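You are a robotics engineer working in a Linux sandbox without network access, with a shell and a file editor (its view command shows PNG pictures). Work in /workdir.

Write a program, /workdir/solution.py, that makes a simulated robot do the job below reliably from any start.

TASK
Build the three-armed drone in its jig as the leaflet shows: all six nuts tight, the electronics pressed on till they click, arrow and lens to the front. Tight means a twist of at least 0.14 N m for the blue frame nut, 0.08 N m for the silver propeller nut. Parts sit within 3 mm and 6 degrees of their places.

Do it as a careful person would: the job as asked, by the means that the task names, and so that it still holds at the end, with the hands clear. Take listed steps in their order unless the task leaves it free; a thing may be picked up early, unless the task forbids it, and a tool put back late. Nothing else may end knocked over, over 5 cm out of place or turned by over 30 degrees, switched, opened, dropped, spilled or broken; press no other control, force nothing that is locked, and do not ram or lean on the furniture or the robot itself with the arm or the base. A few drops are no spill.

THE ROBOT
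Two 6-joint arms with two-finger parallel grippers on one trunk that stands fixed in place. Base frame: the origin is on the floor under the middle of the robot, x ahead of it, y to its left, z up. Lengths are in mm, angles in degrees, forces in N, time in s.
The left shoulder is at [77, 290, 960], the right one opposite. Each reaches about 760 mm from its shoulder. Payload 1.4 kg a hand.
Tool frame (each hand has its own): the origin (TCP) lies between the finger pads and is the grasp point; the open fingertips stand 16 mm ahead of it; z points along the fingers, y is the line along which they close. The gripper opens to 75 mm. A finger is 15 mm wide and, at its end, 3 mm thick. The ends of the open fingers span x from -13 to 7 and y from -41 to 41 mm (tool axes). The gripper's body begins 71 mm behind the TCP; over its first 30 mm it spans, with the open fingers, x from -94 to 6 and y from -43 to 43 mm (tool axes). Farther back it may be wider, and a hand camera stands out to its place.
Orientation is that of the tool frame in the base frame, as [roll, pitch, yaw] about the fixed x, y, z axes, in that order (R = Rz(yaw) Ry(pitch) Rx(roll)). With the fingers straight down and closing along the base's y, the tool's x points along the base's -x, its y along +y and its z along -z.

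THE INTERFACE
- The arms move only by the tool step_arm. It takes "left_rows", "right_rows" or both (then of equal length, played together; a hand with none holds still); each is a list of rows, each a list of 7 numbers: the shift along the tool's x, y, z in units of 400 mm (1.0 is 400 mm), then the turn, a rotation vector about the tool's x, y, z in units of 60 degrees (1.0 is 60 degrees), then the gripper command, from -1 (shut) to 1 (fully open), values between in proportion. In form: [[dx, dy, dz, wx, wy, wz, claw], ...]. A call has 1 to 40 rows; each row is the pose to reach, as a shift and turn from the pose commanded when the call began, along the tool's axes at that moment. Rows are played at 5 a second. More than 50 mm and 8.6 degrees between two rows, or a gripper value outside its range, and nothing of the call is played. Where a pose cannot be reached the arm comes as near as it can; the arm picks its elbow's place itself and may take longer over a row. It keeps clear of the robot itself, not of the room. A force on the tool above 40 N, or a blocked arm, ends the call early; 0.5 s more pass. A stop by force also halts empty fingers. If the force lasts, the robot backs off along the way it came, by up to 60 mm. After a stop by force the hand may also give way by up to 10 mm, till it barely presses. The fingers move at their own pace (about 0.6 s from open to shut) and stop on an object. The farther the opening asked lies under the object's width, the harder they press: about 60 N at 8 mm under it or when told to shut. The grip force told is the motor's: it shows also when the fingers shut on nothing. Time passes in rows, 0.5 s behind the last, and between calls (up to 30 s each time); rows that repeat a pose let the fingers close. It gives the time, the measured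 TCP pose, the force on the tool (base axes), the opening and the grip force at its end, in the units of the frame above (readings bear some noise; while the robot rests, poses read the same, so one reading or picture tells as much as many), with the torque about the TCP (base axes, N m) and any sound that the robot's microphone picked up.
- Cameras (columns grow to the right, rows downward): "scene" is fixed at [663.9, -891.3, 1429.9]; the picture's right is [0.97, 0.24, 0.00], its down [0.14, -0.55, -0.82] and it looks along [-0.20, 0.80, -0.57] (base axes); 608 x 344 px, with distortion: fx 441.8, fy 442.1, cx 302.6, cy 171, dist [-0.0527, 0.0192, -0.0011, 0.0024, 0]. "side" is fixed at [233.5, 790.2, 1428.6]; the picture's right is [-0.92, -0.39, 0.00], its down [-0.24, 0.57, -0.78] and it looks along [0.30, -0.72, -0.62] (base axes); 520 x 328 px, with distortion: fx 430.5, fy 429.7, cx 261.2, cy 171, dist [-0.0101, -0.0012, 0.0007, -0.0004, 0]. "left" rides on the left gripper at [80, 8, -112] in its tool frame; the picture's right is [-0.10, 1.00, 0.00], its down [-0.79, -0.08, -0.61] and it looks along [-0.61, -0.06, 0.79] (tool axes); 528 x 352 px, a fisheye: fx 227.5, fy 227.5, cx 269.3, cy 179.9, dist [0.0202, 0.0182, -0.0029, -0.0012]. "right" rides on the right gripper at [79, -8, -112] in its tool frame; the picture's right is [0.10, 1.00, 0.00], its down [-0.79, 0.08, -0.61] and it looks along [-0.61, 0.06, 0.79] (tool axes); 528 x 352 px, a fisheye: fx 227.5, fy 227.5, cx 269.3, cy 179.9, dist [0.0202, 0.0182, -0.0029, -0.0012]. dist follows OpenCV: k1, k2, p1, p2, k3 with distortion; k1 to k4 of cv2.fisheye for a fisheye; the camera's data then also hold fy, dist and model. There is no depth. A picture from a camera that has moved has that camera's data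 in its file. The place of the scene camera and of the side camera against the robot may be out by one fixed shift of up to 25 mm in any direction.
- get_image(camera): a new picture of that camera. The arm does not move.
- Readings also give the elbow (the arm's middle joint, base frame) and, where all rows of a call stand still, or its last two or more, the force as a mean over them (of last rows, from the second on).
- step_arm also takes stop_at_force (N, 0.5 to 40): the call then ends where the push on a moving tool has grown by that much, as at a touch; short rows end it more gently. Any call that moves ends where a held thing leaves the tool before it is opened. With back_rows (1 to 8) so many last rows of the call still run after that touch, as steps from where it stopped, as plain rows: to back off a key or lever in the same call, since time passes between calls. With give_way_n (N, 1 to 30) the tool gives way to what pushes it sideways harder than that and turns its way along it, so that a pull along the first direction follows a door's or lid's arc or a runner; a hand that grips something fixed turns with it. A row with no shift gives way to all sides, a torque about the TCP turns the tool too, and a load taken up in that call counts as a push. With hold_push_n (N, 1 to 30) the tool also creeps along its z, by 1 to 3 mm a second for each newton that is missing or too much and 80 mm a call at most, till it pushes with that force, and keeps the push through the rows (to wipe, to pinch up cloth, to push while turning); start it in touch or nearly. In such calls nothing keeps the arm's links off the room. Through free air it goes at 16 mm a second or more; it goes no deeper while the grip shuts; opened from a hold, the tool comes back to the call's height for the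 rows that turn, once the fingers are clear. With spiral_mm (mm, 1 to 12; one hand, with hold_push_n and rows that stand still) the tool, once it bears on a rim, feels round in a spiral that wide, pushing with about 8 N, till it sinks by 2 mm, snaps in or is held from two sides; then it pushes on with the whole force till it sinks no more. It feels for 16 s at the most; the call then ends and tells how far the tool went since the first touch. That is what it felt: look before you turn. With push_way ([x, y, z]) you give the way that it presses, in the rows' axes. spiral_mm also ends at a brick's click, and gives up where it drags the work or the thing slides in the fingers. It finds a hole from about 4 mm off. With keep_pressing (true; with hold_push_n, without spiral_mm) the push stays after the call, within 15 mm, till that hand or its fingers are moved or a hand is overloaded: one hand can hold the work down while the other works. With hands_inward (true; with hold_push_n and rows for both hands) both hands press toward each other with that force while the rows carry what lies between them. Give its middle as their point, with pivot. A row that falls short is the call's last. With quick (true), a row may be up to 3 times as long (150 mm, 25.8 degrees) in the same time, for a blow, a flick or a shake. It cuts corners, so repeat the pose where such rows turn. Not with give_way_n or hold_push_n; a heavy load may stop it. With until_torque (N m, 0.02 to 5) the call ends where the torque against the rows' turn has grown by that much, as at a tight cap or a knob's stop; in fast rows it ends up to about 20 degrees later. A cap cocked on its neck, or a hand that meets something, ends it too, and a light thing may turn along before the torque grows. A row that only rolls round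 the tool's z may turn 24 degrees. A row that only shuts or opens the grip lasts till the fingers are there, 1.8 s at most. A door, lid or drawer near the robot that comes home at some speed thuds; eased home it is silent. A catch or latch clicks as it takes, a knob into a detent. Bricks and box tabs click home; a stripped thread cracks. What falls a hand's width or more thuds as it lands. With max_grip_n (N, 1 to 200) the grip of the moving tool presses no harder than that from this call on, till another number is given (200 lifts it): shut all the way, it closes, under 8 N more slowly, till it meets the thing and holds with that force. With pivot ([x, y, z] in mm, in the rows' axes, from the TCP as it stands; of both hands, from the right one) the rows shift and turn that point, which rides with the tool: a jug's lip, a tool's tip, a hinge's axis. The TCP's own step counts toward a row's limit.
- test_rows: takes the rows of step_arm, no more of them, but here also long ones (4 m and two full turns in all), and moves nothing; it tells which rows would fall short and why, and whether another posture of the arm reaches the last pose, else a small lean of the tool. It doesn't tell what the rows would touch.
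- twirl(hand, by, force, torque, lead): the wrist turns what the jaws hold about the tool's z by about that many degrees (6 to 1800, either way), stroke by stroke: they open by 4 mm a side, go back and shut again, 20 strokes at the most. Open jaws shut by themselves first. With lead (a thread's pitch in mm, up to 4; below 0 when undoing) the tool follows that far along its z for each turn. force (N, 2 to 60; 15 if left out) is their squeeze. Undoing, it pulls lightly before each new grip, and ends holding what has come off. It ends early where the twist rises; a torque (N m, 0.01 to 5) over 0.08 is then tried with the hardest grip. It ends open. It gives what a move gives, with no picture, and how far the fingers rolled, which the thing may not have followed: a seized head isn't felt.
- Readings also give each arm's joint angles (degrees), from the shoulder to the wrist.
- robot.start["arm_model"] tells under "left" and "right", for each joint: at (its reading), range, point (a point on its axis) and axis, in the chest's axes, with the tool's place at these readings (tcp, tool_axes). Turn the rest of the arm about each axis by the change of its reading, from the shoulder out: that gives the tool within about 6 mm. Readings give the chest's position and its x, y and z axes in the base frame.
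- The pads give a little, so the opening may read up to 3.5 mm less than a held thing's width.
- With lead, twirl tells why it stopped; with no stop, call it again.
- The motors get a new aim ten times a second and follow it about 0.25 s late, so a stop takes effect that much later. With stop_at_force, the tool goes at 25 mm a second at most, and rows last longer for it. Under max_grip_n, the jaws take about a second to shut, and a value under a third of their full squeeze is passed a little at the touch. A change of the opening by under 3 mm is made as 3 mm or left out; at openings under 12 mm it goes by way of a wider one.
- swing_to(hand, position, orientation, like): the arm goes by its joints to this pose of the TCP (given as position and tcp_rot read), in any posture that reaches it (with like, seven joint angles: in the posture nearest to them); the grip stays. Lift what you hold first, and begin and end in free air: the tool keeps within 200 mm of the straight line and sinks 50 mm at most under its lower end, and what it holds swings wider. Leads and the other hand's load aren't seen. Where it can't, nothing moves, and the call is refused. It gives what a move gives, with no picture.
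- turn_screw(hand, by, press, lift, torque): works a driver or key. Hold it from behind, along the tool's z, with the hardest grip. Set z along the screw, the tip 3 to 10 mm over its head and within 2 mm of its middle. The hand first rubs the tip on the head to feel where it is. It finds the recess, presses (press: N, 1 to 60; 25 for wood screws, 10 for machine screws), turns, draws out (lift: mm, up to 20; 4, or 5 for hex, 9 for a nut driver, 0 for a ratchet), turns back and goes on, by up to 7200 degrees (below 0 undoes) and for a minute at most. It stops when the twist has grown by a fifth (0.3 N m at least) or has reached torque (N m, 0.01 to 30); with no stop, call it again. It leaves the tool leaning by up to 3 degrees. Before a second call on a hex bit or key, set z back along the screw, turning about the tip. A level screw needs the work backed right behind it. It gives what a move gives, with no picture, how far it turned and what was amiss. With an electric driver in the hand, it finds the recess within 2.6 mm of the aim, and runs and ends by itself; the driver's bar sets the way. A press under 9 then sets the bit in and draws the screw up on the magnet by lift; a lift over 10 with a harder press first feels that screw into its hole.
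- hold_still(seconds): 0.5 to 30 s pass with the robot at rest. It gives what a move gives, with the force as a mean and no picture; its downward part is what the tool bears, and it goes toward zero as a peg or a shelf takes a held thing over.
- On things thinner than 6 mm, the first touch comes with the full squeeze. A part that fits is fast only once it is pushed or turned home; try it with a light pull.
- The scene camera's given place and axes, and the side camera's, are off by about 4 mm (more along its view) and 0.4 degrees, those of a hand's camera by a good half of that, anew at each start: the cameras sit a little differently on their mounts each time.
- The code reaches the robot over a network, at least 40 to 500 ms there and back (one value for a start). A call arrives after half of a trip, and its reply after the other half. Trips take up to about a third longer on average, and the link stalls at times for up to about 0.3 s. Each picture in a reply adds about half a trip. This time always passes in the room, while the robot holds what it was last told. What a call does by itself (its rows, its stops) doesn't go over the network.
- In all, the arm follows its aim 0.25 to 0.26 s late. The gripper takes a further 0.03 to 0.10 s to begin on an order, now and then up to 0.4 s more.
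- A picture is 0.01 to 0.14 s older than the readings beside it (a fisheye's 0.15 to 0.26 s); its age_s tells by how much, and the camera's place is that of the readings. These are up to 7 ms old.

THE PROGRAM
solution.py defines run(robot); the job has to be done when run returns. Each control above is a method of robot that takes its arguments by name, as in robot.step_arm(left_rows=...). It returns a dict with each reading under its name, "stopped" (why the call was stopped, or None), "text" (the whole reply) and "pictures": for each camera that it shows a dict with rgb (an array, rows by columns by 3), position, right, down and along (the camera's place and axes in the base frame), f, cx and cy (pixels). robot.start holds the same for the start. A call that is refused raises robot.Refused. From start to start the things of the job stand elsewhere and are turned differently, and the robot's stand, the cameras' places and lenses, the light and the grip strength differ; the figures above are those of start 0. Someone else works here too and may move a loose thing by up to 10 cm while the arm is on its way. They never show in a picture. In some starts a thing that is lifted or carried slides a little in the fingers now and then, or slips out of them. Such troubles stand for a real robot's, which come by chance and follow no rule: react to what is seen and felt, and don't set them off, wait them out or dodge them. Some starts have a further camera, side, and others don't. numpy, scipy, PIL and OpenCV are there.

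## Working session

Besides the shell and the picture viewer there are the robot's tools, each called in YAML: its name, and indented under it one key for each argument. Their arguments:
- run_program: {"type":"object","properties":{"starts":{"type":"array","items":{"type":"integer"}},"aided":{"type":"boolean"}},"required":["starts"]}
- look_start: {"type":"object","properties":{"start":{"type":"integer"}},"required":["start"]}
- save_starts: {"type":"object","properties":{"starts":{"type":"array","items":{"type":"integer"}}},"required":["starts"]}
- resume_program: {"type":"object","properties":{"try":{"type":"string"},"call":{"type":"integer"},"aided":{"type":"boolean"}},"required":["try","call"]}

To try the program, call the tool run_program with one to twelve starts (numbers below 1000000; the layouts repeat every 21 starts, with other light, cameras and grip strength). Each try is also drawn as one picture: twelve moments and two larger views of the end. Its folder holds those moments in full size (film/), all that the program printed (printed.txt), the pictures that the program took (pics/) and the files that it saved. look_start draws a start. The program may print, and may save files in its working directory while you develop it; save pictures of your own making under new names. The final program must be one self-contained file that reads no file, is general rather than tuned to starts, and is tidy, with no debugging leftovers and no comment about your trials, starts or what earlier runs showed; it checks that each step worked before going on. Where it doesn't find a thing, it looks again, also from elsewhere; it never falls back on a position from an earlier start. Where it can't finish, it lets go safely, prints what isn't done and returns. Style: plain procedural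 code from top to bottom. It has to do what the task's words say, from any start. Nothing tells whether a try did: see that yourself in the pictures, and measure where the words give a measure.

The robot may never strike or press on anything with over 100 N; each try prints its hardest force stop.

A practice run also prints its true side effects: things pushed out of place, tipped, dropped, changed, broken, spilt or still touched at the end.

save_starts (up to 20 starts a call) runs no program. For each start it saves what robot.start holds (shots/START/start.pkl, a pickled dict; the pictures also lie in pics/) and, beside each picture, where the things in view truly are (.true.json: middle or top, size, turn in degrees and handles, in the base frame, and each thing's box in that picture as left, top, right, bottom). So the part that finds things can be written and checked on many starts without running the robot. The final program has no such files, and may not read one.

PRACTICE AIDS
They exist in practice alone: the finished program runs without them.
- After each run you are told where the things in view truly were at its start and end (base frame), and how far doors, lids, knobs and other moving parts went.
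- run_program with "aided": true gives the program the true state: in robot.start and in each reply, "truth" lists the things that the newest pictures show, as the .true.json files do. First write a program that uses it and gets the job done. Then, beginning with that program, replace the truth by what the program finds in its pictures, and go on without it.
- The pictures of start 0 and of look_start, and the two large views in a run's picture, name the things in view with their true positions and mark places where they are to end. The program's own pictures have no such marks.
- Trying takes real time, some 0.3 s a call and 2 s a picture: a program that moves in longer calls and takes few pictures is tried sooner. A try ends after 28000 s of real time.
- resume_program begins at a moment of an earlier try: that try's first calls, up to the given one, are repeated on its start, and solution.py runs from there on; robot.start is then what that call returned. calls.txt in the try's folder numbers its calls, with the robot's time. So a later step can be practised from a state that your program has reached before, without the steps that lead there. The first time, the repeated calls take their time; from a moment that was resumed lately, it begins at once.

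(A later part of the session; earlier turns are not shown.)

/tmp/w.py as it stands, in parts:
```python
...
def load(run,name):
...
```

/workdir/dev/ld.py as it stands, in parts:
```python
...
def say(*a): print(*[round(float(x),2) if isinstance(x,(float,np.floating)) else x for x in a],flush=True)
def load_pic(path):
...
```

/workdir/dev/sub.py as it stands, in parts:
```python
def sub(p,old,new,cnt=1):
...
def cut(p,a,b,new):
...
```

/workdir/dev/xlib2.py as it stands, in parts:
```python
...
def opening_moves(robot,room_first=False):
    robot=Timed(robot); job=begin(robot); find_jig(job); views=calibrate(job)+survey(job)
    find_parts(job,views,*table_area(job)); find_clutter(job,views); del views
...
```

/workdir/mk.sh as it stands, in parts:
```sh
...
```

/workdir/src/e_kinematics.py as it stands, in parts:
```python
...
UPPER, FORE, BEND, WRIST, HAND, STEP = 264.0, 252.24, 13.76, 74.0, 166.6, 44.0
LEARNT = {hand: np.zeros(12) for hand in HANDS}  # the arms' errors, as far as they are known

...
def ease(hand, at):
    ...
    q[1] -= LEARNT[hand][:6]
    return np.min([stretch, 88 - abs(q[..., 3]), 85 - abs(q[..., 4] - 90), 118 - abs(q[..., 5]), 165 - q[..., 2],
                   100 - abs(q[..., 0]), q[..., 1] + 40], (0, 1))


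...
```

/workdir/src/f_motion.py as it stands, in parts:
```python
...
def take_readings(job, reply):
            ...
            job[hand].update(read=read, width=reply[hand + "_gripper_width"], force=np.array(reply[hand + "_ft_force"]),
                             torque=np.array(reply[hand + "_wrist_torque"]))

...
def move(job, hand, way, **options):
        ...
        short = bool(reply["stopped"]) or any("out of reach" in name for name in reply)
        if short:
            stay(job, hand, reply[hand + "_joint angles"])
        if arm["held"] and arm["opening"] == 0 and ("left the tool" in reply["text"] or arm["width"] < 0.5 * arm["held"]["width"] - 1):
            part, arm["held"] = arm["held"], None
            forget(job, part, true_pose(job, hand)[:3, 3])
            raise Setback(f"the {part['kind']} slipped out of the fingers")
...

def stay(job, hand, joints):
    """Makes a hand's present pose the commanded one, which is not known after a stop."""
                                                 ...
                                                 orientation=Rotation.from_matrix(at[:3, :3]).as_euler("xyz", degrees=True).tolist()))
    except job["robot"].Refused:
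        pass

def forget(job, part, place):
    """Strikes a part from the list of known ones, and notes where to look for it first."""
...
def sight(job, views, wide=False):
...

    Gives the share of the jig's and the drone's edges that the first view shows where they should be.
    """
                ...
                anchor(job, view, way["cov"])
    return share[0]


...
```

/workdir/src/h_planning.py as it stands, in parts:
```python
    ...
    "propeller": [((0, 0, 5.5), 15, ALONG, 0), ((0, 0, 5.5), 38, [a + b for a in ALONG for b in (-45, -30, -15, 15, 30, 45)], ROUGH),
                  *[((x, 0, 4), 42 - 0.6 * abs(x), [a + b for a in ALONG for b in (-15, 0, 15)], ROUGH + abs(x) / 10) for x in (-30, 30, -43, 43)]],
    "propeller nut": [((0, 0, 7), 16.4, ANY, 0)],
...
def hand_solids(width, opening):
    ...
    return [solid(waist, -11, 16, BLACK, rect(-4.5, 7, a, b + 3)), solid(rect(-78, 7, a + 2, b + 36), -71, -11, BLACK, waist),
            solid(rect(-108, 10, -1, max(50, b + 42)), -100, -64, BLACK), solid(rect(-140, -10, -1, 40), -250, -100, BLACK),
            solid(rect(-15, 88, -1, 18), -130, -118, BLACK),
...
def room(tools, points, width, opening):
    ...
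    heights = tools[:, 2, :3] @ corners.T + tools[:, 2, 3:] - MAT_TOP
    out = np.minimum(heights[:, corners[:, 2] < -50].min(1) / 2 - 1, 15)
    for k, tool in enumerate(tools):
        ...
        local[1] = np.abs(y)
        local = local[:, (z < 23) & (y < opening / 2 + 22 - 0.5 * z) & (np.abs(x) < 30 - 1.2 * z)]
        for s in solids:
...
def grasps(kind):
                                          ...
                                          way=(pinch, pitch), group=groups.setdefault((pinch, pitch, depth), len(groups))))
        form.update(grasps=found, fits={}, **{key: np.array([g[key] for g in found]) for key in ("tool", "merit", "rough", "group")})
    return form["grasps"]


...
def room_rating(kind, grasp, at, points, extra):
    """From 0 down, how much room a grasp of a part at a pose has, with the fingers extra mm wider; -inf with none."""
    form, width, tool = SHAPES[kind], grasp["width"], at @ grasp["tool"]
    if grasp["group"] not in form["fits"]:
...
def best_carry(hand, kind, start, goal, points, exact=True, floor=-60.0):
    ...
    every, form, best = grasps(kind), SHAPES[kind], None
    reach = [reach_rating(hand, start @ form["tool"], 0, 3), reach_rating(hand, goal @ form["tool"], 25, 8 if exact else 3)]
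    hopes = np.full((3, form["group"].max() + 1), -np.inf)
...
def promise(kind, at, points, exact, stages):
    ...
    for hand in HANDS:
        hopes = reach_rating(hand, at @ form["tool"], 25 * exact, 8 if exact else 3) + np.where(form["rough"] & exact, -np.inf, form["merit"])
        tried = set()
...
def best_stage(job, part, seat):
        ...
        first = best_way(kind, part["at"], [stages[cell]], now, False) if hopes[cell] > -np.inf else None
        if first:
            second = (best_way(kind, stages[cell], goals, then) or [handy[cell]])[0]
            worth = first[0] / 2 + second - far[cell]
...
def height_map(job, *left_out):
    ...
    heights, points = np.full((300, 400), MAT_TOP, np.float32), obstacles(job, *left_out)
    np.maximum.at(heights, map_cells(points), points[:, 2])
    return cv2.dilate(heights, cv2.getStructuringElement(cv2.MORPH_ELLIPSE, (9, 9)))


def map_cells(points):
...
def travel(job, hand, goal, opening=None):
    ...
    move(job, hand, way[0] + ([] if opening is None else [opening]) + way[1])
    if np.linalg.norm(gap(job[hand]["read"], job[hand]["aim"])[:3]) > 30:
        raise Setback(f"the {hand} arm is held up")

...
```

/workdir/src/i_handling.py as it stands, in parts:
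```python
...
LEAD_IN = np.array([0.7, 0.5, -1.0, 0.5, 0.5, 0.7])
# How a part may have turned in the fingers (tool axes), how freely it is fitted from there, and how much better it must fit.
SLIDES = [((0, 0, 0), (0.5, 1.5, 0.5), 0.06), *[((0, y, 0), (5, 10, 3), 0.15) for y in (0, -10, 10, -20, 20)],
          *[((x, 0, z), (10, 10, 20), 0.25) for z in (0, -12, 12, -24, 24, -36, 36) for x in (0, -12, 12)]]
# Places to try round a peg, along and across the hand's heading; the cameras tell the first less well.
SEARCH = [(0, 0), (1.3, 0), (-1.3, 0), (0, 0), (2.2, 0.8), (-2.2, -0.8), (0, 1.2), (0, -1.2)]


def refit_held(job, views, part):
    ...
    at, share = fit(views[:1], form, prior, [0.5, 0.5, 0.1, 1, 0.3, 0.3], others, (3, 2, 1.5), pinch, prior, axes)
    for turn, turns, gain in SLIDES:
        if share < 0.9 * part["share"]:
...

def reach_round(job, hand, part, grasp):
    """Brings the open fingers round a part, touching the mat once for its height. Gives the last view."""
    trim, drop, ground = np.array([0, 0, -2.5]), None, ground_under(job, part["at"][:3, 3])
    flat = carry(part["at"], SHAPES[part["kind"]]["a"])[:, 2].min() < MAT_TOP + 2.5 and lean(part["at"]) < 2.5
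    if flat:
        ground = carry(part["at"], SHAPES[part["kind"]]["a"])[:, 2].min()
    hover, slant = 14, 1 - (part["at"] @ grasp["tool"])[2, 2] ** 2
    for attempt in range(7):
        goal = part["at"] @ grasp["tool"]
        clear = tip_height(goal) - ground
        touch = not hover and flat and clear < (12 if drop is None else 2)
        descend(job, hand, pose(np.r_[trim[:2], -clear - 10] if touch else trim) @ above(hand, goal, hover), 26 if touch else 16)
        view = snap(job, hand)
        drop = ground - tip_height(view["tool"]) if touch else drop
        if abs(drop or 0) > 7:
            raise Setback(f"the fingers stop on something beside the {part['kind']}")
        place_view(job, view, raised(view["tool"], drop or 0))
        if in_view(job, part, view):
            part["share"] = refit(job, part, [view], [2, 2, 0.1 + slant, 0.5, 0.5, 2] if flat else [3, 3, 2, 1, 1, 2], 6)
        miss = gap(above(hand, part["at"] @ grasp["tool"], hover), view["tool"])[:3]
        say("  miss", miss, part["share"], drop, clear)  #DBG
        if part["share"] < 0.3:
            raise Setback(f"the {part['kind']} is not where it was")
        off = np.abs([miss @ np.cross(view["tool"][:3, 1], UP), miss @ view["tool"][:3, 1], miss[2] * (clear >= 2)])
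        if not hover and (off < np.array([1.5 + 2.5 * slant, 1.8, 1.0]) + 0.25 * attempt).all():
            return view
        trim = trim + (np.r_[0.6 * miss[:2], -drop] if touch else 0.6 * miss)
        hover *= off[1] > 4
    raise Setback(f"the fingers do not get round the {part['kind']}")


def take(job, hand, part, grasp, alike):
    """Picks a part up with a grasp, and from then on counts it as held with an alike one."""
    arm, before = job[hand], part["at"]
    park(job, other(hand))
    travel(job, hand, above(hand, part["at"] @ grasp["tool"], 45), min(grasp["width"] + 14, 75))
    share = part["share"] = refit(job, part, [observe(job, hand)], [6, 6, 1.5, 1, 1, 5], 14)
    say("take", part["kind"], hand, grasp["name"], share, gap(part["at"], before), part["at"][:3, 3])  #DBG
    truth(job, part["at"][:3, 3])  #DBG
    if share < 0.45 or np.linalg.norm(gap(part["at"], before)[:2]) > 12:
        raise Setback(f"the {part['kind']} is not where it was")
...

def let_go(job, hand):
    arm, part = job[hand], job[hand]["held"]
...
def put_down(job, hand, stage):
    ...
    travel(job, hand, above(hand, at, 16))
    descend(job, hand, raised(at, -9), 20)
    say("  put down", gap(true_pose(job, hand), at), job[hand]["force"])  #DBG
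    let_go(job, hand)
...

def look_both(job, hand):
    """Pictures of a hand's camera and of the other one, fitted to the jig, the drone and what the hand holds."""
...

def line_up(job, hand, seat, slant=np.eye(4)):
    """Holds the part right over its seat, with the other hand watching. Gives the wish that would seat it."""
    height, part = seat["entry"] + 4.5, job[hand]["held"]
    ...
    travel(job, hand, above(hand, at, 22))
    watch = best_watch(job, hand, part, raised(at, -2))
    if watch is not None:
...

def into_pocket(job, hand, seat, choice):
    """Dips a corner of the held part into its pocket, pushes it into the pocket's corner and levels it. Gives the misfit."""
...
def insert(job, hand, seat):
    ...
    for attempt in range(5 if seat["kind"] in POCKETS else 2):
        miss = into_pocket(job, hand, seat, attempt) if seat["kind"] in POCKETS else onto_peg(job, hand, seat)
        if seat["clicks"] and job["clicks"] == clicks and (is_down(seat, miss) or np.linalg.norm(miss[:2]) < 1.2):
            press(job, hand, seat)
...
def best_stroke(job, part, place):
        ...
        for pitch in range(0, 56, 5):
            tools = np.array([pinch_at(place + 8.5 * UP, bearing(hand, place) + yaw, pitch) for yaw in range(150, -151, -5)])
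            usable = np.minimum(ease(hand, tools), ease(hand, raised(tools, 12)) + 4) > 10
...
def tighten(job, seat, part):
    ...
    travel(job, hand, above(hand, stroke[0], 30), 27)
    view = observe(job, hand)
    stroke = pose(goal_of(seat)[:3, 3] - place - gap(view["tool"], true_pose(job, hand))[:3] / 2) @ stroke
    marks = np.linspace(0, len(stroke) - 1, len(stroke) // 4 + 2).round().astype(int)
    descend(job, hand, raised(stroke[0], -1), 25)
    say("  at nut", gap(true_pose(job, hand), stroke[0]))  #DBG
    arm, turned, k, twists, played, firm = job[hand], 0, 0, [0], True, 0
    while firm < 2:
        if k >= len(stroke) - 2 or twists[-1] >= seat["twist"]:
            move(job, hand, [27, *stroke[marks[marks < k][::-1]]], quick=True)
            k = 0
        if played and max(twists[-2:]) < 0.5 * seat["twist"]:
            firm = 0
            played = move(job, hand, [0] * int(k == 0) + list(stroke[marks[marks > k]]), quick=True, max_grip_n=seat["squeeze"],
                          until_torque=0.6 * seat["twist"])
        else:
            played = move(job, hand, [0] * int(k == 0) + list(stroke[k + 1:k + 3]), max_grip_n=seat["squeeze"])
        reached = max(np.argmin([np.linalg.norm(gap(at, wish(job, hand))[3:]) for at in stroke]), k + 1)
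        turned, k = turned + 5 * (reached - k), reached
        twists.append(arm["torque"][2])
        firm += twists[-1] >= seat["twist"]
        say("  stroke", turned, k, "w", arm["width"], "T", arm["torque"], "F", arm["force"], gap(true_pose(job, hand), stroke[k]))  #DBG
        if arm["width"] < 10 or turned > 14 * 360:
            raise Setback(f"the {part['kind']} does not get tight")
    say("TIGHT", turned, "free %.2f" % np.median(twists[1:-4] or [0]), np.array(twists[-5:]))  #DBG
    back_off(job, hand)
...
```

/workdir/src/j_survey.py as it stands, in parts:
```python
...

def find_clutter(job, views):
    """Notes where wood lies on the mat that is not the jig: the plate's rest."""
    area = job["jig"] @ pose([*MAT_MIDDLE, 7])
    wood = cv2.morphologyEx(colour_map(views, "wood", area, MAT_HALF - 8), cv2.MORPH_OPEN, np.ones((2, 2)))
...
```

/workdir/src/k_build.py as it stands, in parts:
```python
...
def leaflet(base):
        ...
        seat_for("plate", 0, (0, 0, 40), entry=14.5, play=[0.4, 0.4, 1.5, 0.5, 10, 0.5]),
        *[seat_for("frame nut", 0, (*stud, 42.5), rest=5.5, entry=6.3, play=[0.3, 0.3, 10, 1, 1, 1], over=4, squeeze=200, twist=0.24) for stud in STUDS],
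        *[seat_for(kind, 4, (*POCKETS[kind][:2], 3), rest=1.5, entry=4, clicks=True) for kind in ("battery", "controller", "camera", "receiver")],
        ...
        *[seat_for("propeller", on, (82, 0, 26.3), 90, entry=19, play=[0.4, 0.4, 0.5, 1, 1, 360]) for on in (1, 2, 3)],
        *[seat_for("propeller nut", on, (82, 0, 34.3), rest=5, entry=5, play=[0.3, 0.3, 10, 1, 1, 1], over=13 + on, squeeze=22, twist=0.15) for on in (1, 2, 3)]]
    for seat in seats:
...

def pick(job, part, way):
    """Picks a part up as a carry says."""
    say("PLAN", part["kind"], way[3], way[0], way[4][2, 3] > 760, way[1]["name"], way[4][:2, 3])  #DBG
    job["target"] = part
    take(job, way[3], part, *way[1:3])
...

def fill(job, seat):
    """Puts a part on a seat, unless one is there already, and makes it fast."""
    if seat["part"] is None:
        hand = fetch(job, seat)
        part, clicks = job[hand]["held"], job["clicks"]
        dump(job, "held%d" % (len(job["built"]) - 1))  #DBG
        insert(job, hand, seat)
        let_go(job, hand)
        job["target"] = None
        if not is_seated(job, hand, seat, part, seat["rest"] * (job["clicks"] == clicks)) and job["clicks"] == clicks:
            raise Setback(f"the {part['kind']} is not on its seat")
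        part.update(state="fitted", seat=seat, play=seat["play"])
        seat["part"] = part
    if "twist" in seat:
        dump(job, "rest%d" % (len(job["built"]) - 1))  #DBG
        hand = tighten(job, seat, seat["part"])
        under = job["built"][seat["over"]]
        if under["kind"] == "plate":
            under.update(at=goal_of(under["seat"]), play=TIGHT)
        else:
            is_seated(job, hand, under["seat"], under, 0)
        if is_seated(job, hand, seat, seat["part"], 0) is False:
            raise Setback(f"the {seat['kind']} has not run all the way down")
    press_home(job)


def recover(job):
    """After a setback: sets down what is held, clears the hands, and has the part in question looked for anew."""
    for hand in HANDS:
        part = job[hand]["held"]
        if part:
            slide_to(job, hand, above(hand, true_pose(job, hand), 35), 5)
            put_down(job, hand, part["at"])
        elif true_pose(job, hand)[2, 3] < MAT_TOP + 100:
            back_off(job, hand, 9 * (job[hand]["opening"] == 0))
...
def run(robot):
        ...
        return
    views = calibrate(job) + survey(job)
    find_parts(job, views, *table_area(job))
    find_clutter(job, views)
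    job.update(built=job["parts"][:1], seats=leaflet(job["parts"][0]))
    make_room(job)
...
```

```bash
cd /workdir && cat > /tmp/b1.py <<'EOF'
exec(open('/workdir/dev/ld.py').read())
import re
O=pickle.load(open('/workdir/runs/041_start14/probe.pkl','rb'))
tab={}
for h,y,z,yaw,pitch,P,t in O:
    m=re.search(r'\(row (\d+): (.*?);',t)
    if not m: s='-' if 'REF' not in t else 'R'
    else: s='%d%s'%(390-10*int(m[1]),'b' if 'body' in m[2] else 'o' if 'other' in m[2] else 'j')
    tab.setdefault((h,y,z),[]).append(s.rjust(6))
print(' '*20,*[('%d/%d'%(o[3],o[4])).rjust(6) for o in O[:9]])
for k,v in tab.items(): print(str(k).ljust(20),*v)
EOF
python3 /tmp/b1.py
```

```text
                        0/0  0/-20   0/25  -60/0   60/0 -100/0  180/0  90/25 -60/25
('left', 0, 755)       170b   160b   310b   210b   210j   230b   380j   380j   240b
('left', 0, 830)       170b   180b   190b   180b   210j   190b   380j   380j   190b
('left', 0, 950)        90b   380j   140b      -   210j      -   380j   380j      -
('left', 100, 755)     250b   160b   310b   210b   200b   220b   380j   380j   240b
('left', 100, 830)     170b   170b   190b   180b   180b   190b   380j   380j   180b
('left', 100, 950)        -   380j      -      -   150j      -   380j   380j      -
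('left', 200, 755)     250b   150b   310b   210b   200b   220b   380j   330j   230b
('left', 200, 830)     170b   170b   200b   180b   170b   180b   380j   330j   180b
('left', 200, 950)        -   380j      -      -    80j      -   380j   330j   170b
('right', 100, 755)    170b   160b   310b   220b   220b   240b   380j   380j   240b
('right', 100, 950)       -   380j      -      -   140j      -   380j   380j      -
```

```bash
cd /workdir && python3 -c "
import cv2,numpy as np
a=cv2.imread('start0/pics/000_scene.png'); a=cv2.imread(__import__('glob').glob('shots/8/pics/*scene.png')[0]); cv2.imwrite('/tmp/pv.png',cv2.resize(a[:, :420],None,fx=2,fy=2,interpolation=cv2.INTER_CUBIC))"
```

```text
(no output)
```

View /tmp/pv.png

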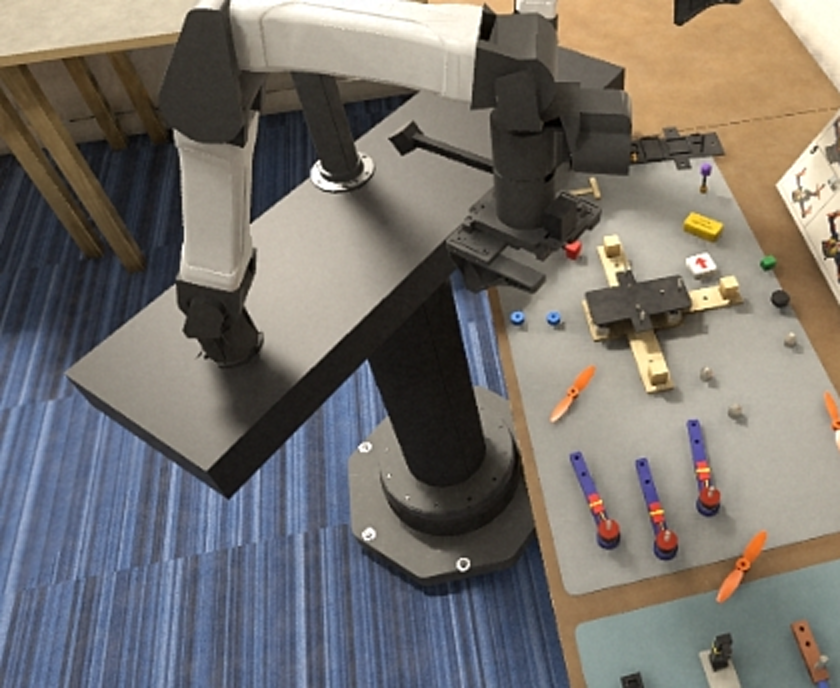

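```bash
cd /workdir && cat > /tmp/b2.py <<'EOF'
exec(open('/workdir/dev/ld.py').read())
v=make_view(load_pic(glob.glob('/workdir/shots/8/pics/*scene.png')[0]))
for z in (840,850,860): print(z,on_level(v,np.array([[66,377],[215,472],[624,68]])/2,z).round().tolist())
print(on_level(v,np.array([[228,497]])/2,815).round())
for s in range(20):
    st=pickle.load(open(f'/workdir/shots/{s}/start.pkl','rb')); print(st['chest position'],end=' ')
EOF
python3 /tmp/b2.py
cat > dev/x42.py <<'EOF'
def swing(job,hand,at):
    try:
        r=job['robot'].swing_to(hand=hand,position=at[:3,3].tolist(),orientation=Rotation.from_matrix(at[:3,:3]).as_euler('xyz',degrees=True).tolist(),like=job['robot'].last[hand+'_joint angles']); take_readings(job,r); job[hand]['aim']=at
    except job['robot'].Refused as e: say('REFUSED',e)
def both(job,tag):
    for h in HANDS: state(job,h,tag+' '+h)
def run(robot):
    robot=Timed(robot); job=begin(robot)
    set_jig(job,pose([480,20,743])); job['parts']=[]
    for h in HANDS: park(job,h)
    at=pinch_at(np.array([380,330,MAT_TOP]),0,10,0); rt=pinch_at(np.array([480,-420,MAT_TOP]),0,10,0)
    travel(job,'right',raised(rt,60),0)
    travel(job,'left',raised(at,40),0); descend(job,'left',raised(at,-25),40); both(job,'pressing')
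    swing(job,'right',raised(job['right']['aim'],5)); move(job,'left',[0,0]); both(job,'after right swing')
    slide_to(job,'left',raised(at,40)); both(job,'left up'); swing(job,'left',job['left']['aim']); descend(job,'left',raised(at,-25),40); both(job,'pressing')
    r=robot.step_arm(right_rows=[[0,0,0.03*k,0,0,0,-1] for k in range(1,10)],stop_at_force=4); take_readings(job,r); say('stopped',r['stopped']); job['right']['aim']=job['right']['read']
    move(job,'left',[0,0]); both(job,'after right stop')
    slide_to(job,'left',raised(at,60)); both(job,'left up')
    swing(job,'right',job['right']['read']); both(job,'right stay in contact')
    swing(job,'left',job['left']['aim']); descend(job,'left',raised(at,-25),40); both(job,'pressing')
    swing(job,'left',job['left']['aim']); both(job,'swing to aim under the mat')
    robot.report()
EOF
./mk.sh dev/x42.py
```

```text
840 [[-98.0, -426.0, 840.0], [155.0, -421.0, 840.0], [147.0, 468.0, 840.0]]
850 [[-87.0, -428.0, 850.0], [163.0, -422.0, 850.0], [155.0, 454.0, 850.0]]
860 [[-75.0, -430.0, 860.0], [171.0, -424.0, 860.0], [163.0, 440.0, 860.0]]
[[ 172. -430.  815.]]
[0.0, 0.1, 960.0] [-0.0, -0.1, 959.9] [-0.0, -0.1, 960.0] [-0.1, 0.0, 960.1] [-0.0, 0.1, 960.1] [0.1, -0.0, 959.9] [0.2, 0.0, 960.1] [-0.1, 0.0, 960.1] [0.0, -0.0, 959.9] [-0.2, -0.0, 959.7] [0.1, -0.0, 960.1] [0.1, 0.2, 960.0] [0.0, -0.0, 959.9] [0.1, -0.0, 960.0] [0.0, 0.0, 960.0] [-0.1, 0.0, 959.9] [-0.1, 0.1, 959.9] [0.2, -0.0, 959.9] [0.0, -0.1, 960.0] [0.0, 0.1, 960.0] 
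```

run_program:
  starts: [2]
  aided: true

```text
start 2: the program ran to its end; ended at 37 s after 16 calls; force stops 0; side effects: none; picture: runs/042_start2/film.png
truly, at the start (base frame, mm): motor arm middle [342.0, -163.0, 764.0], turned -89.0 degrees; orange propeller middle [517.0, -132.0, 746.0], turned -171.0 degrees; motor arm middle [407.0, -227.0, 764.0], turned -90.0 degrees; orange propeller middle [424.0, -345.0, 746.0], turned -21.0 degrees; motor arm middle [532.0, -231.0, 764.0], turned -75.0 degrees; orange propeller middle [687.0, -94.0, 746.0], turned 47.0 degrees; upper frame plate middle [428.0, 247.0, 764.0], turned -2.0 degrees; blue frame nut middle [383.0, 99.0, 748.0], turned -58.0 degrees; blue frame nut middle [317.0, 142.0, 748.0], turned -95.0 degrees; blue frame nut middle [352.0, -4.0, 748.0], turned -77.0 degrees; silver propeller nut middle [586.0, -25.0, 751.0], turned -84.0 degrees; silver propeller nut middle [546.0, -63.0, 751.0], turned -124.0 degrees; silver propeller nut middle [610.0, -114.0, 751.0], turned -92.0 degrees; flight controller middle [616.0, 340.0, 749.0], turned -139.0 degrees; flight battery middle [659.0, 129.0, 751.0], turned -133.0 degrees; nose camera middle [532.0, 136.0, 752.0], turned -163.0 degrees
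truly, at the end (base frame, mm): motor arm middle [342.0, -163.0, 764.0], turned -89.0 degrees; orange propeller middle [517.0, -132.0, 746.0], turned -171.0 degrees; motor arm middle [407.0, -227.0, 764.0], turned -90.0 degrees; orange propeller middle [424.0, -345.0, 746.0], turned -21.0 degrees; motor arm middle [532.0, -231.0, 764.0], turned -75.0 degrees; orange propeller middle [687.0, -94.0, 746.0], turned 47.0 degrees; upper frame plate middle [428.0, 247.0, 764.0], turned -2.0 degrees; blue frame nut middle [383.0, 99.0, 748.0], turned -58.0 degrees; blue frame nut middle [317.0, 142.0, 748.0], turned -95.0 degrees; blue frame nut middle [352.0, -4.0, 748.0], turned -77.0 degrees; silver propeller nut middle [586.0, -25.0, 751.0], turned -84.0 degrees; silver propeller nut middle [546.0, -63.0, 751.0], turned -124.0 degrees; silver propeller nut middle [610.0, -114.0, 751.0], turned -92.0 degrees; flight controller middle [616.0, 340.0, 749.0], turned -139.0 degrees; flight battery middle [659.0, 129.0, 751.0], turned -133.0 degrees; nose camera middle [532.0, 136.0, 752.0], turned -163.0 degrees
```

```bash
cd /workdir && grep -v "sight\|jig?" runs/042_start2/log.txt | sed 's/  */ /g; s/ T \[.*//' | cut -c1-250
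```

```text
pressing left lag [ 1.91 1.64 24.39 0.26 -0.17 -0.15] F [-3.6 0.2 18.8]
pressing right lag [-4.54 -0.04 -0.6 -0.26 0.17 -0.37] F [-0.8 0.4 0.1]
after right swing left lag [ 1.91 1.64 24.39 0.26 -0.17 -0.15] F [-3.4 1. 19.6]
after right swing right lag [ 0.36 -1.14 1.1 -0.36 -0.23 -0.29] F [-1.2 0.7 -0.2]
left up left lag [-4.62 1.49 -1.98 0.16 0.49 -0.06] F [-0.2 0. -1.6]
left up right lag [ 0.46 -1.04 1.1 -0.36 -0.23 -0.29] F [-0.6 1. 0.2]
pressing left lag [ 1.01 2.04 24.09 0.16 0.53 0.04] F [-5. -0.9 20.2]
pressing right lag [ 0.56 -1.04 1.1 -0.36 -0.23 -0.29] F [-0.1 0.2 0.3]
HEARD 10 26.7 ["stopped in row 7 (right hand): the force on the tool changed by as much as was asked; the commanded pose now lies on the row's line, as far along as the tool got"]
stopped stopped in row 7 (right hand): the force on the tool changed by as much as was asked; the commanded pose now lies on the row's line, as far along as the tool got
after right stop left lag [-0.09 1.64 26.49 0.16 0.93 0.03] F [0.6 0.7 0. ]
after right stop right lag [0.1 0.4 0. 0. 0. 0. ] F [-1.4 -1.6 -0.4]
left up left lag [-0.96 1.91 20.51 0.16 0.88 0.13] F [ 0.1 0. -0.5]
left up right lag [0.2 0.4 0. 0. 0. 0. ] F [ 0.1 -0.3 0.1]
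right stay in contact left lag [-1.16 1.51 20.41 0.16 0.98 0.03] F [ 0.7 -0.3 -1.7]
right stay in contact right lag [-0.2 -0.7 0. 0. 0. 0. ] F [ 0.4 -0.4 -0.2]
pressing left lag [ 1.41 1.14 23.99 0.16 -0.17 -0.16] F [-4.9 -1. 18.3]
pressing right lag [-0.2 -0.6 0. 0. 0. 0. ] F [-0.5 0.5 -1.2]
swing to aim under the mat left lag [ 1.41 1.14 23.99 0.16 -0.17 -0.16] F [-4.9 0.1 18.9]
swing to aim under the mat right lag [-0.2 -0.6 0. 0. 0. 0. ] F [-0.3 0. 0.9]
TIME 23.95 cpu 0.65 sim 36.5 {'step_arm': (11, 20), 'swing_to': (5, 4)}
```

```bash
cd /workdir && cp -r src bak/src_042 && cat > /tmp/e1.py <<'EOF'
exec(open('/workdir/dev/sub.py').read())
# --- the shoulder board
sub('e_kinematics.py','''LEARNT = {hand''','''BOARD = np.array([176.0, 436, 862])  # front, side and top of the board that bears the shoulders
CORNERS = np.array([[7, 0, -35], [45, 0, -125]] + [[x, side * y, z] for side in (1, -1) for x, y, z in (
    (10, 50, -70), (-100, 50, -50), (-108, 50, -100), (95, 26, -105), (85, 26, -135))])  # of a hand with its camera
LEARNT = {hand''')
sub('e_kinematics.py','''    return np.min([stretch, 88 - abs(q[..., 3]), 85 - abs(q[..., 4] - 90), 118 - abs(q[..., 5]), 165 - q[..., 2],
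                   100 - abs(q[..., 0]), q[..., 1] + 40], (0, 1))''','''    board = (np.abs(at[..., None, :3, 3] + CORNERS @ at[..., :3, :3].swapaxes(-1, -2)) - BOARD).max(-1).min(-1)
    return np.minimum(board, np.min([stretch, 88 - abs(q[..., 3]), 85 - abs(q[..., 4] - 90), 118 - abs(q[..., 5]), 165 - q[..., 2],
                                     100 - abs(q[..., 0]), q[..., 1] + 40], (0, 1)))''')
sub('h_planning.py','''    np.maximum.at(heights, map_cells(points), points[:, 2])
    return cv2.dilate(heights, cv2.getStructuringElement(cv2.MORPH_ELLIPSE, (9, 9)))''','''    np.maximum.at(heights, map_cells(points), points[:, 2])
    heights, (front, sides) = cv2.dilate(heights, cv2.getStructuringElement(cv2.MORPH_ELLIPSE, (9, 9))), map_cells(BOARD * [[1, -1, 1], [1, 1, 1]])
    heights[:front[0], sides[0]:sides[1]] = BOARD[2]
    return heights''')
# --- commands after stops
sub('f_motion.py','''                             torque=np.array(reply[hand + "_wrist_torque"]))''','''                             torque=np.array(reply[hand + "_wrist_torque"]), joints=list(reply[hand + "_joint angles"]))''')
sub('f_motion.py','''        if short:
            stay(job, hand, reply[hand + "_joint angles"])
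''','''        if short:
            aim_at(job, hand, arm["read"])
        if reply["stopped"] and not aim_at(job, other(hand), job[other(hand)]["aim"]):
            job[other(hand)]["aim"] = job[other(hand)]["read"]
''')
cut('f_motion.py','def stay(','def forget(','''def aim_at(job, hand, at):
    """Sets a hand's command outright, since a stop leaves that of both hands unknown. Tells whether that was allowed."""
    job[hand]["aim"], turn = at, Rotation.from_matrix(at[:3, :3]).as_euler("xyz", degrees=True)
    try:
        take_readings(job, job["robot"].swing_to(hand=hand, position=at[:3, 3].tolist(), orientation=turn.tolist(), like=job[hand]["joints"]))
        return True
    except job["robot"].Refused as reason:
        say("REFUSED", hand, reason)  #DBG
        return False


''')
sub('f_motion.py','except job["robot"].Refused as reason:','except job["robot"].Refused:')
sub('f_motion.py','say("REFUSED", hand, reason)  #DBG','say("REFUSED", hand, __import__("sys").exc_info()[1])  #DBG')
sub('h_planning.py','''    if np.linalg.norm(gap(job[hand]["read"], job[hand]["aim"])[:3]) > 30:
        raise Setback(f"the {hand} arm is held up")''','''    behind = np.linalg.norm(gap(job[hand]["read"], job[hand]["aim"])[:3])
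    if behind > 30:
        raise Setback(f"the {hand} arm is held up")
    if behind > 9:
        say("ADRIFT", hand, gap(job[hand]["read"], job[hand]["aim"]))  #DBG
        aim_at(job, hand, job[hand]["aim"])
        say("  then", gap(job[hand]["read"], job[hand]["aim"]))  #DBG''')
# --- sight
sub('f_motion.py','''    Gives the share of the jig's and the drone's edges that the first view shows where they should be.''','''    Gives for each view the share of the jig's and the drone's edges that it shows where they should be.''')
sub('f_motion.py','''    return share[0]
''','''    return share
''')
cut('i_handling.py','def look_both(','def line_up(','''def look_both(job, hand, both=True):
    """Pictures of a hand's camera and, if asked, of the other one, fitted to the jig, the drone and what the hand holds."""
    views, part = [snap(job, name) for name in (hand, other(hand))[:1 + both]], job[hand]["held"]
    if sight(job, views)[0] < 0.45 and sight(job, views, True).max() < 0.3:
        raise Setback("the drone does not look as it should")
    if part:
        refit_held(job, views, part)
    say("    drone", gap(inverse(job["jig"]) @ job["parts"][0]["at"], np.eye(4)))  #DBG
    return views


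def misfit(job, hand, seat, slant=np.eye(4), anew=True):
    """Shift and turn that would bring the held part onto its seat, as the cameras show both, and the part's place."""
    part = job[hand]["held"]
    at = (look_both(job, hand, "twist" not in seat)[0] if anew else observe(job, hand))["tool"] @ part["grip"]
    miss = offset(part["kind"], at, slant @ raised(goal_of(seat), seat["rest"]))
    say("  misfit", job["robot"].n, miss, "F", job[hand]["force"], "lag", gap(job[hand]["read"], job[hand]["aim"])[:3], "at", carry(inverse(job["jig"]), at[:3, 3]))  #DBG
    return miss, at[:3, 3]


''')
sub('i_handling.py','''    """Holds the part right over its seat, with the other hand watching. Gives the wish that would seat it."""''','''    """Holds the part right over its seat, with the other hand watching unless it is a nut. Gives the wish that would seat it."""''')
sub('i_handling.py','''    watch = best_watch(job, hand, part, raised(at, -2))''','''    watch = None if "twist" in seat else best_watch(job, hand, part, raised(at, -2))''')
# --- nuts by feel
sub('i_handling.py','''def into_pocket(''','''def onto_thread(job, hand, seat):
    """Rests a nut on its screw beside the hole, to learn how high it is held, and feels for the hole. Tells whether it sank."""
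    home, part, entry = line_up(job, hand, seat), job[hand]["held"], seat["entry"]
    across = unit(home[:3, 1] * [1, 1, 0])
    beside = np.array([pose(side * across) @ raised(home, entry - 5) for side in (4.5, -4.5)])
    descend(job, hand, beside[room(beside, obstacles(job), part["width"], part["width"])[0].argmax()], 20, 1)
    error = np.clip(misfit(job, hand, seat, anew=False)[0][2] + entry, -4, 4)
    say("  TIP", error)  #DBG
    truth(job, goal_of(seat)[:3, 3], "nut")  #DBG
    home, part["grip"] = raised(home, -error), pose(error * UP @ home[:3, :3]) @ part["grip"]
    for span in (6, 8):
        descend(job, hand, raised(home, -2.5), 20, 1)
        miss, place = misfit(job, hand, seat, anew=False)
        if miss[2] < -entry / 2:
            at = pose(miss[:3] * [1, 1, 0]) @ pushed(hand, true_pose(job, hand), place, -3 * UP)
            move(job, hand, [pose(span * np.sin(a) * np.cross(across, UP) + 0.6 * span * np.sin(8 * a) * across) @ at
                             for a in np.linspace(0, 2 * np.pi, 33)])
            slide_to(job, hand, raised(true_pose(job, hand), -5), 2.5, 1)
            say("  WIGGLE")  #DBG
            miss = misfit(job, hand, seat, anew=False)[0]
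        truth(job, goal_of(seat)[:3, 3], "nut")  #DBG
        if miss[2] > -entry / 2 and np.linalg.norm(miss[:2]) < 6.5:
            return True
    return False


def into_pocket(''')
sub('i_handling.py','''        miss = into_pocket(job, hand, seat, attempt) if seat["kind"] in POCKETS else onto_peg(job, hand, seat)
''','''        if "twist" in seat:
            if onto_thread(job, hand, seat):
                return
            continue
        miss = into_pocket(job, hand, seat, attempt) if seat["kind"] in POCKETS else onto_peg(job, hand, seat)
''')
sub('i_handling.py','''# How a part may have turned in the fingers (tool axes), how freely it is fitted from there, and how much better it must fit.
SLIDES = [((0, 0, 0), (0.5, 1.5, 0.5), 0.06), *[((0, y, 0), (5, 10, 3), 0.15) for y in (0, -10, 10, -20, 20)],
          *[((x, 0, z), (10, 10, 20), 0.25) for z in (0, -12, 12, -24, 24, -36, 36) for x in (0, -12, 12)]]
''','''# How a part may have turned in the fingers (tool axes), how freely it is fitted from there, and how much better it must fit.
# Only a propeller can turn about other lines than the closing one, and the silver nut shows too faintly to tell.
SLIDES = [((0, 0, 0), (0.5, 1.5, 0.5), 0.06), *[((0, y, 0), (3, 10, 2), 0.15) for y in (0, -10, 10, -20, 20)]]
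OWN_SLIDES = {"propeller": SLIDES + [((x, 0, z), (10, 10, 20), 0.25) for z in (0, -12, 12, -24, 24, -36, 36) for x in (0, -12, 12)],
              "propeller nut": []}
''')
sub('i_handling.py','in SLIDES:','in OWN_SLIDES.get(part["kind"], SLIDES):')
# --- tightening
sub('i_handling.py','''pinch_at(place + 8.5 * UP, bearing''','''pinch_at(place + part["seat"]["pinch"] * UP, bearing''')
cut('i_handling.py','''    view = observe(job, hand)
    stroke = pose(goal_of''','''        if played and max(twists''','''    descend(job, hand, raised(stroke[0], -1), 25)
    view, marks = observe(job, hand), np.linspace(0, len(stroke) - 1, len(stroke) // 4 + 2).round().astype(int)
    start = stroke[0, :3, 3] + goal_of(seat)[:3, 3] - place - gap(view["tool"], true_pose(job, hand))[:3]
    say("  at nut", gap(view["tool"], stroke[0]), start - stroke[0, :3, 3])  #DBG
    stroke = pose(start - true_pose(job, hand)[:3, 3] - UP) @ stroke
    descend(job, hand, stroke[0], 10)
    arm, k, twists, played, firm = job[hand], 0, [0], True, 0
    while firm < 2:
        if k >= len(stroke) - 2 or twists[-1] >= seat["twist"]:
            move(job, hand, [27, *stroke[marks[marks < k][::-1]]], quick=True)
            say("  back", start - true_pose(job, hand)[:3, 3], stroke[0, :3, 3] - start)  #DBG
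            stroke, k = pose(np.clip(stroke[0, :3, 3] + 0.4 * (start - true_pose(job, hand)[:3, 3]), start - 6, start + 6) - stroke[0, :3, 3]) @ stroke, 0
''')
sub('i_handling.py','''        turned, k = turned + 5 * (reached - k), reached
''','''        seat["turned"], k = seat["turned"] + 5 * (reached - k) * (arm["width"] > 10), reached
''')
sub('i_handling.py','say("  stroke", turned,','say("  stroke", seat["turned"],')
sub('i_handling.py','''        if arm["width"] < 10 or turned > 14 * 360:
            raise Setback(f"the {part['kind']} does not get tight")
    say("TIGHT", turned,''','''        if arm["width"] < 10:
            raise Setback(f"the fingers lost the {part['kind']}")
        if len(twists) > 120 or seat["turned"] > 14 * 360:
            raise Setback(f"the {part['kind']} does not get tight")
    say("TIGHT", seat["turned"],''')
sub('k_build.py','over=4, squeeze=200, twist=0.24)','over=4, pinch=8.5, squeeze=200, twist=0.24)')
sub('k_build.py','over=13 + on, squeeze=22','over=13 + on, pinch=6.5, squeeze=22')
cut('k_build.py','def fill(','def recover(','''def fill(job, seat):
    """Puts a part on a seat, unless one is there already, and makes it fast."""
    part = seat["part"]
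    if part and "twist" in seat and seat["turned"] < 360 and not is_seated(job, nearer_hand(part["at"][:3, 3]), seat, part, seat["rest"]):
        forget(job, part, part["at"][:3, 3])
        seat["part"] = None
    if seat["part"] is None:
        hand = fetch(job, seat)
        part, clicks = job[hand]["held"], job["clicks"]
        dump(job, "held%d" % (len(job["built"]) - 1))  #DBG
        insert(job, hand, seat)
        let_go(job, hand)
        job["target"] = None
        if "twist" in seat:
            part["at"] = raised(goal_of(seat), seat["rest"])
        elif not is_seated(job, hand, seat, part, seat["rest"] * (job["clicks"] == clicks)) and job["clicks"] == clicks:
            job["target"] = part
            raise Setback(f"the {part['kind']} is not on its seat")
        part.update(state="fitted", seat=seat, play=seat["play"])
        seat.update(part=part, turned=0)
    if "twist" in seat:
        dump(job, "rest%d" % (len(job["built"]) - 1))  #DBG
        hand, under = tighten(job, seat, part), job["built"][seat["over"]]
        part["at"] = goal_of(seat)
        if under["kind"] == "plate":
            under.update(at=goal_of(under["seat"]), play=TIGHT)
        else:
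            is_seated(job, hand, under["seat"], under, 0)
        if seat["turned"] < 5 * 360 and is_seated(job, hand, seat, part, 0) is False:
            raise Setback(f"the {seat['kind']} has not run all the way down")
    press_home(job)


''')
# --- the hand's model
sub('h_planning.py','''            solid(rect(-108, 10, -1, max(50, b + 42)), -100, -64, BLACK), solid(''','''            solid(rect(-100, -45, -1, max(50, b + 42)), -64, -46, BLACK),
            solid(rect(-108, 10, -1, max(50, b + 42)), -100, -64, BLACK), solid(''')
sub('h_planning.py','corners[:, 2] < -50]','corners[:, 2] < -40]')
sub('h_planning.py','(np.abs(x) < 30 - 1.2 * z)','(np.abs(x) < np.minimum(30 - 1.8 * z, 155))')
# --- blades
sub('h_planning.py','''ROUGH + abs(x) / 10) for x in (-30, 30, -43, 43)]],''','''ROUGH + abs(x / 20) ** 3)
                    for x in (-30, 30, -37, 37, -43, 43, -47, 47)]],''')
sub('h_planning.py','''for key in ("tool", "merit", "rough", "group")})
    return form["grasps"]
''','''for key in ("tool", "merit", "rough", "blade", "group")})
    return form["grasps"]


def tool_on(at, grasp):
    """The tool's pose for a grasp, or for all of a shape's. A blade is pinched with the tips on the ground, however it leans."""
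    if not np.any(grasp["blade"]):
        return at @ grasp["tool"]
    return np.where(np.not_equal(grasp["blade"], 0)[..., None, None], pose([*at[:2, 3], MAT_TOP], heading(at) * UP), at) @ grasp["tool"]


def rolled_back(grasp):
    """A pinched blade stands up on edge. This turns the hand so that the propeller falls the right way up when let go."""
    return about(4 * UP, 3 * abs(grasp["blade"]) * UP, np.array([-27, -6, 0]) * grasp["blade"])
''')
sub('h_planning.py','''grasp["width"], at @ grasp["tool"]''','''grasp["width"], tool_on(at, grasp)''')
sub('h_planning.py','''reach = [reach_rating(hand, start @ form["tool"], 0, 3), reach_rating(hand, goal @ form["tool"], 25''','''reach = [reach_rating(hand, tool_on(start, form), 0, 3), reach_rating(hand, tool_on(goal, form), 25''')
sub('h_planning.py','''hopes = reach_rating(hand, at @ form["tool"], 25''','''hopes = reach_rating(hand, tool_on(at, form), 25''')
sub('h_planning.py','''        if first:
            second =''','''        put = first and stages[cell] @ rolled_back(first[2]) @ first[2]["tool"]
        if first and ease(first[3], put) > 3 and room(put[None], now, first[2]["width"], first[2]["width"])[0][0] > 0.2:
            second =''')
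cut('i_handling.py','def reach_round(','def let_go(','''def reach_round(job, hand, part, grasp):
    """Brings the open fingers round a part, touching the ground once for its height. Gives the last view."""
    trim, drop, foot = np.array([0, 0, -2.5]), None, carry(part["at"], SHAPES[part["kind"]]["a"])[:, 2].min()
    flat = grasp["blade"] or foot < MAT_TOP + 2.5 and lean(part["at"]) < 2.5
    ground = foot if flat and not grasp["blade"] else ground_under(job, carry(tool_on(part["at"], grasp), [7, 0, 15]))
    hover, slant = 14, 1 - tool_on(part["at"], grasp)[2, 2] ** 2
    for attempt in range(7):
        goal = tool_on(part["at"], grasp)
        clear = 0 if grasp["blade"] else tip_height(goal) - ground
        touch = not hover and flat and clear < (12 if drop is None else 2)
        descend(job, hand, pose(np.r_[trim[:2], -clear - 10] if touch else trim) @ above(hand, goal, hover), 26 if touch else 16)
        view = snap(job, hand)
        drop = ground - tip_height(view["tool"]) if touch else drop
        if abs(drop or 0) > 7:
            raise Setback(f"the fingers stop on something beside the {part['kind']}")
        place_view(job, view, raised(view["tool"], drop or 0))
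        if in_view(job, part, view):
            part["share"] = refit(job, part, [view], [2, 2, 0.1 + slant, 0.5, 0.5, 2] if flat else [3, 3, 2, 1, 1, 2], 6)
        miss = gap(above(hand, tool_on(part["at"], grasp), hover), view["tool"])[:3]
        say("  miss", miss, part["share"], drop, clear)  #DBG
        if part["share"] < 0.3:
            raise Setback(f"the {part['kind']} is not where it was")
        off = np.abs([miss @ np.cross(view["tool"][:3, 1], UP), miss @ view["tool"][:3, 1], miss[2] * (clear >= 2)])
        if not hover and (off < np.array([1.5 + 2.5 * slant * (not grasp["blade"]), 1.8, 1.0]) + 0.25 * attempt).all():
            return view
        trim = trim + (np.r_[0.6 * miss[:2], -drop] if touch else 0.6 * miss)
        hover *= off[1] > 4
    raise Setback(f"the fingers do not get round the {part['kind']}")


def take(job, hand, part, grasp, alike):
    """Picks a part up with a grasp, and from then on counts it as held with an alike one. A grasp that fails loses merit."""
    arm, before, form = job[hand], part["at"], SHAPES[part["kind"]]
    park(job, other(hand))
    travel(job, hand, above(hand, tool_on(before, grasp), 45), min(grasp["width"] + 14, 75))
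    share = part["share"] = refit(job, part, [observe(job, hand)], [6, 6, 1.5, 1, 1, 5], 14)
    say("take", part["kind"], hand, grasp["name"], share, gap(part["at"], before), part["at"][:3, 3])  #DBG
    truth(job, part["at"][:3, 3])  #DBG
    if share < 0.45 or np.linalg.norm(gap(part["at"], before)[:2]) > 12:
        raise Setback(f"the {part['kind']} is not where it was")
    stake = 3 * np.array([g["way"][0] == grasp["way"][0] and abs(g["way"][1] - grasp["way"][1]) <= 10 for g in form["grasps"]])
    form["merit"] -= stake
    seen = inverse(reach_round(job, hand, part, grasp)["tool"]) @ tool_on(part["at"], grasp)
    for force in (6, 200) if grasp["rough"] else (200,):
        move(job, hand, [0, 0], max_grip_n=force)
    say("  width", arm["width"], gap(seen, np.eye(4)))  #DBG
    if not (0 if grasp["blade"] else 0.3 if grasp["rough"] else 0.9) * grasp["width"] - 3 < arm["width"] < grasp["width"] + 3:
        raise Setback(f"the fingers did not close on the {part['kind']}")
    form["merit"] += stake * (not grasp["blade"])
    grip = pose(seen[:3, 3] * [1, 0, 1], turn_of(seen) * [0, 1, 0]) @ inverse(rolled_back(alike) @ alike["tool"])
    part.update(state="held", grip=grip, width=arm["width"])
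    arm["held"] = part
    slide_to(job, hand, above(hand, true_pose(job, hand), 20), 5)
    if not grasp["rough"]:
        refit_held(job, [snap(job, hand)], part)


''')
sub('i_handling.py','''    descend(job, hand, raised(at, -9), 20)
''','''    descend(job, hand, raised(at, -9 if job[hand]["width"] > 1.5 else -4), 20)
''')
sub('k_build.py','''    pick(job, part, way)
    put_down(job, *way[3:])
''','''    pick(job, part, way)
    job["lost"].append(part["at"][:3, 3])
    put_down(job, *way[3:])
''')
sub('k_build.py','''    views = calibrate(job) + survey(job)
    find_parts(job, views, *table_area(job))
    find_clutter(job, views)
''','''    take_stock(job)
''')
sub('j_survey.py','''def find_clutter(job, views):
    """Notes where wood lies on the mat that is not the jig: the plate's rest."""
    area =''','''def take_stock(job):
    """Finds the parts, and where wood lies on the mat that is not the jig: the plate's rest."""
    views = calibrate(job) + survey(job)
    find_parts(job, views, *table_area(job))
    area =''')
EOF
python3 /tmp/e1.py && sed -i 's/views=calibrate(job)+survey(job)$/take_stock(job)/; /find_parts(job,views,\*table_area(job)); find_clutter/d' dev/xlib2.py && ./mk.sh && python3 dev/lint.py; grep -n "stay(\|sight(" src/*.py
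```

```text
unused: ['go_on', 'json', 'of', 'only', 'opening_moves', 'resume', 'run', 'take_up_auto', 'tipped_shape', 'tr', 'truth_parts']
src/f_motion.py:205:def sight(job, views, wide=False):
src/f_motion.py:247:    sight(job, [view])
src/i_handling.py:157:    if sight(job, views)[0] < 0.45 and sight(job, views, True).max() < 0.3:
src/j_survey.py:77:                sight(job, views[-1:])
src/j_survey.py:87:            sight(job, views[-1:], wide=k < 3)
src/j_survey.py:116:            sight(job, views[-1:])
src/k_build.py:151:            sight(job, views[-1:])
```

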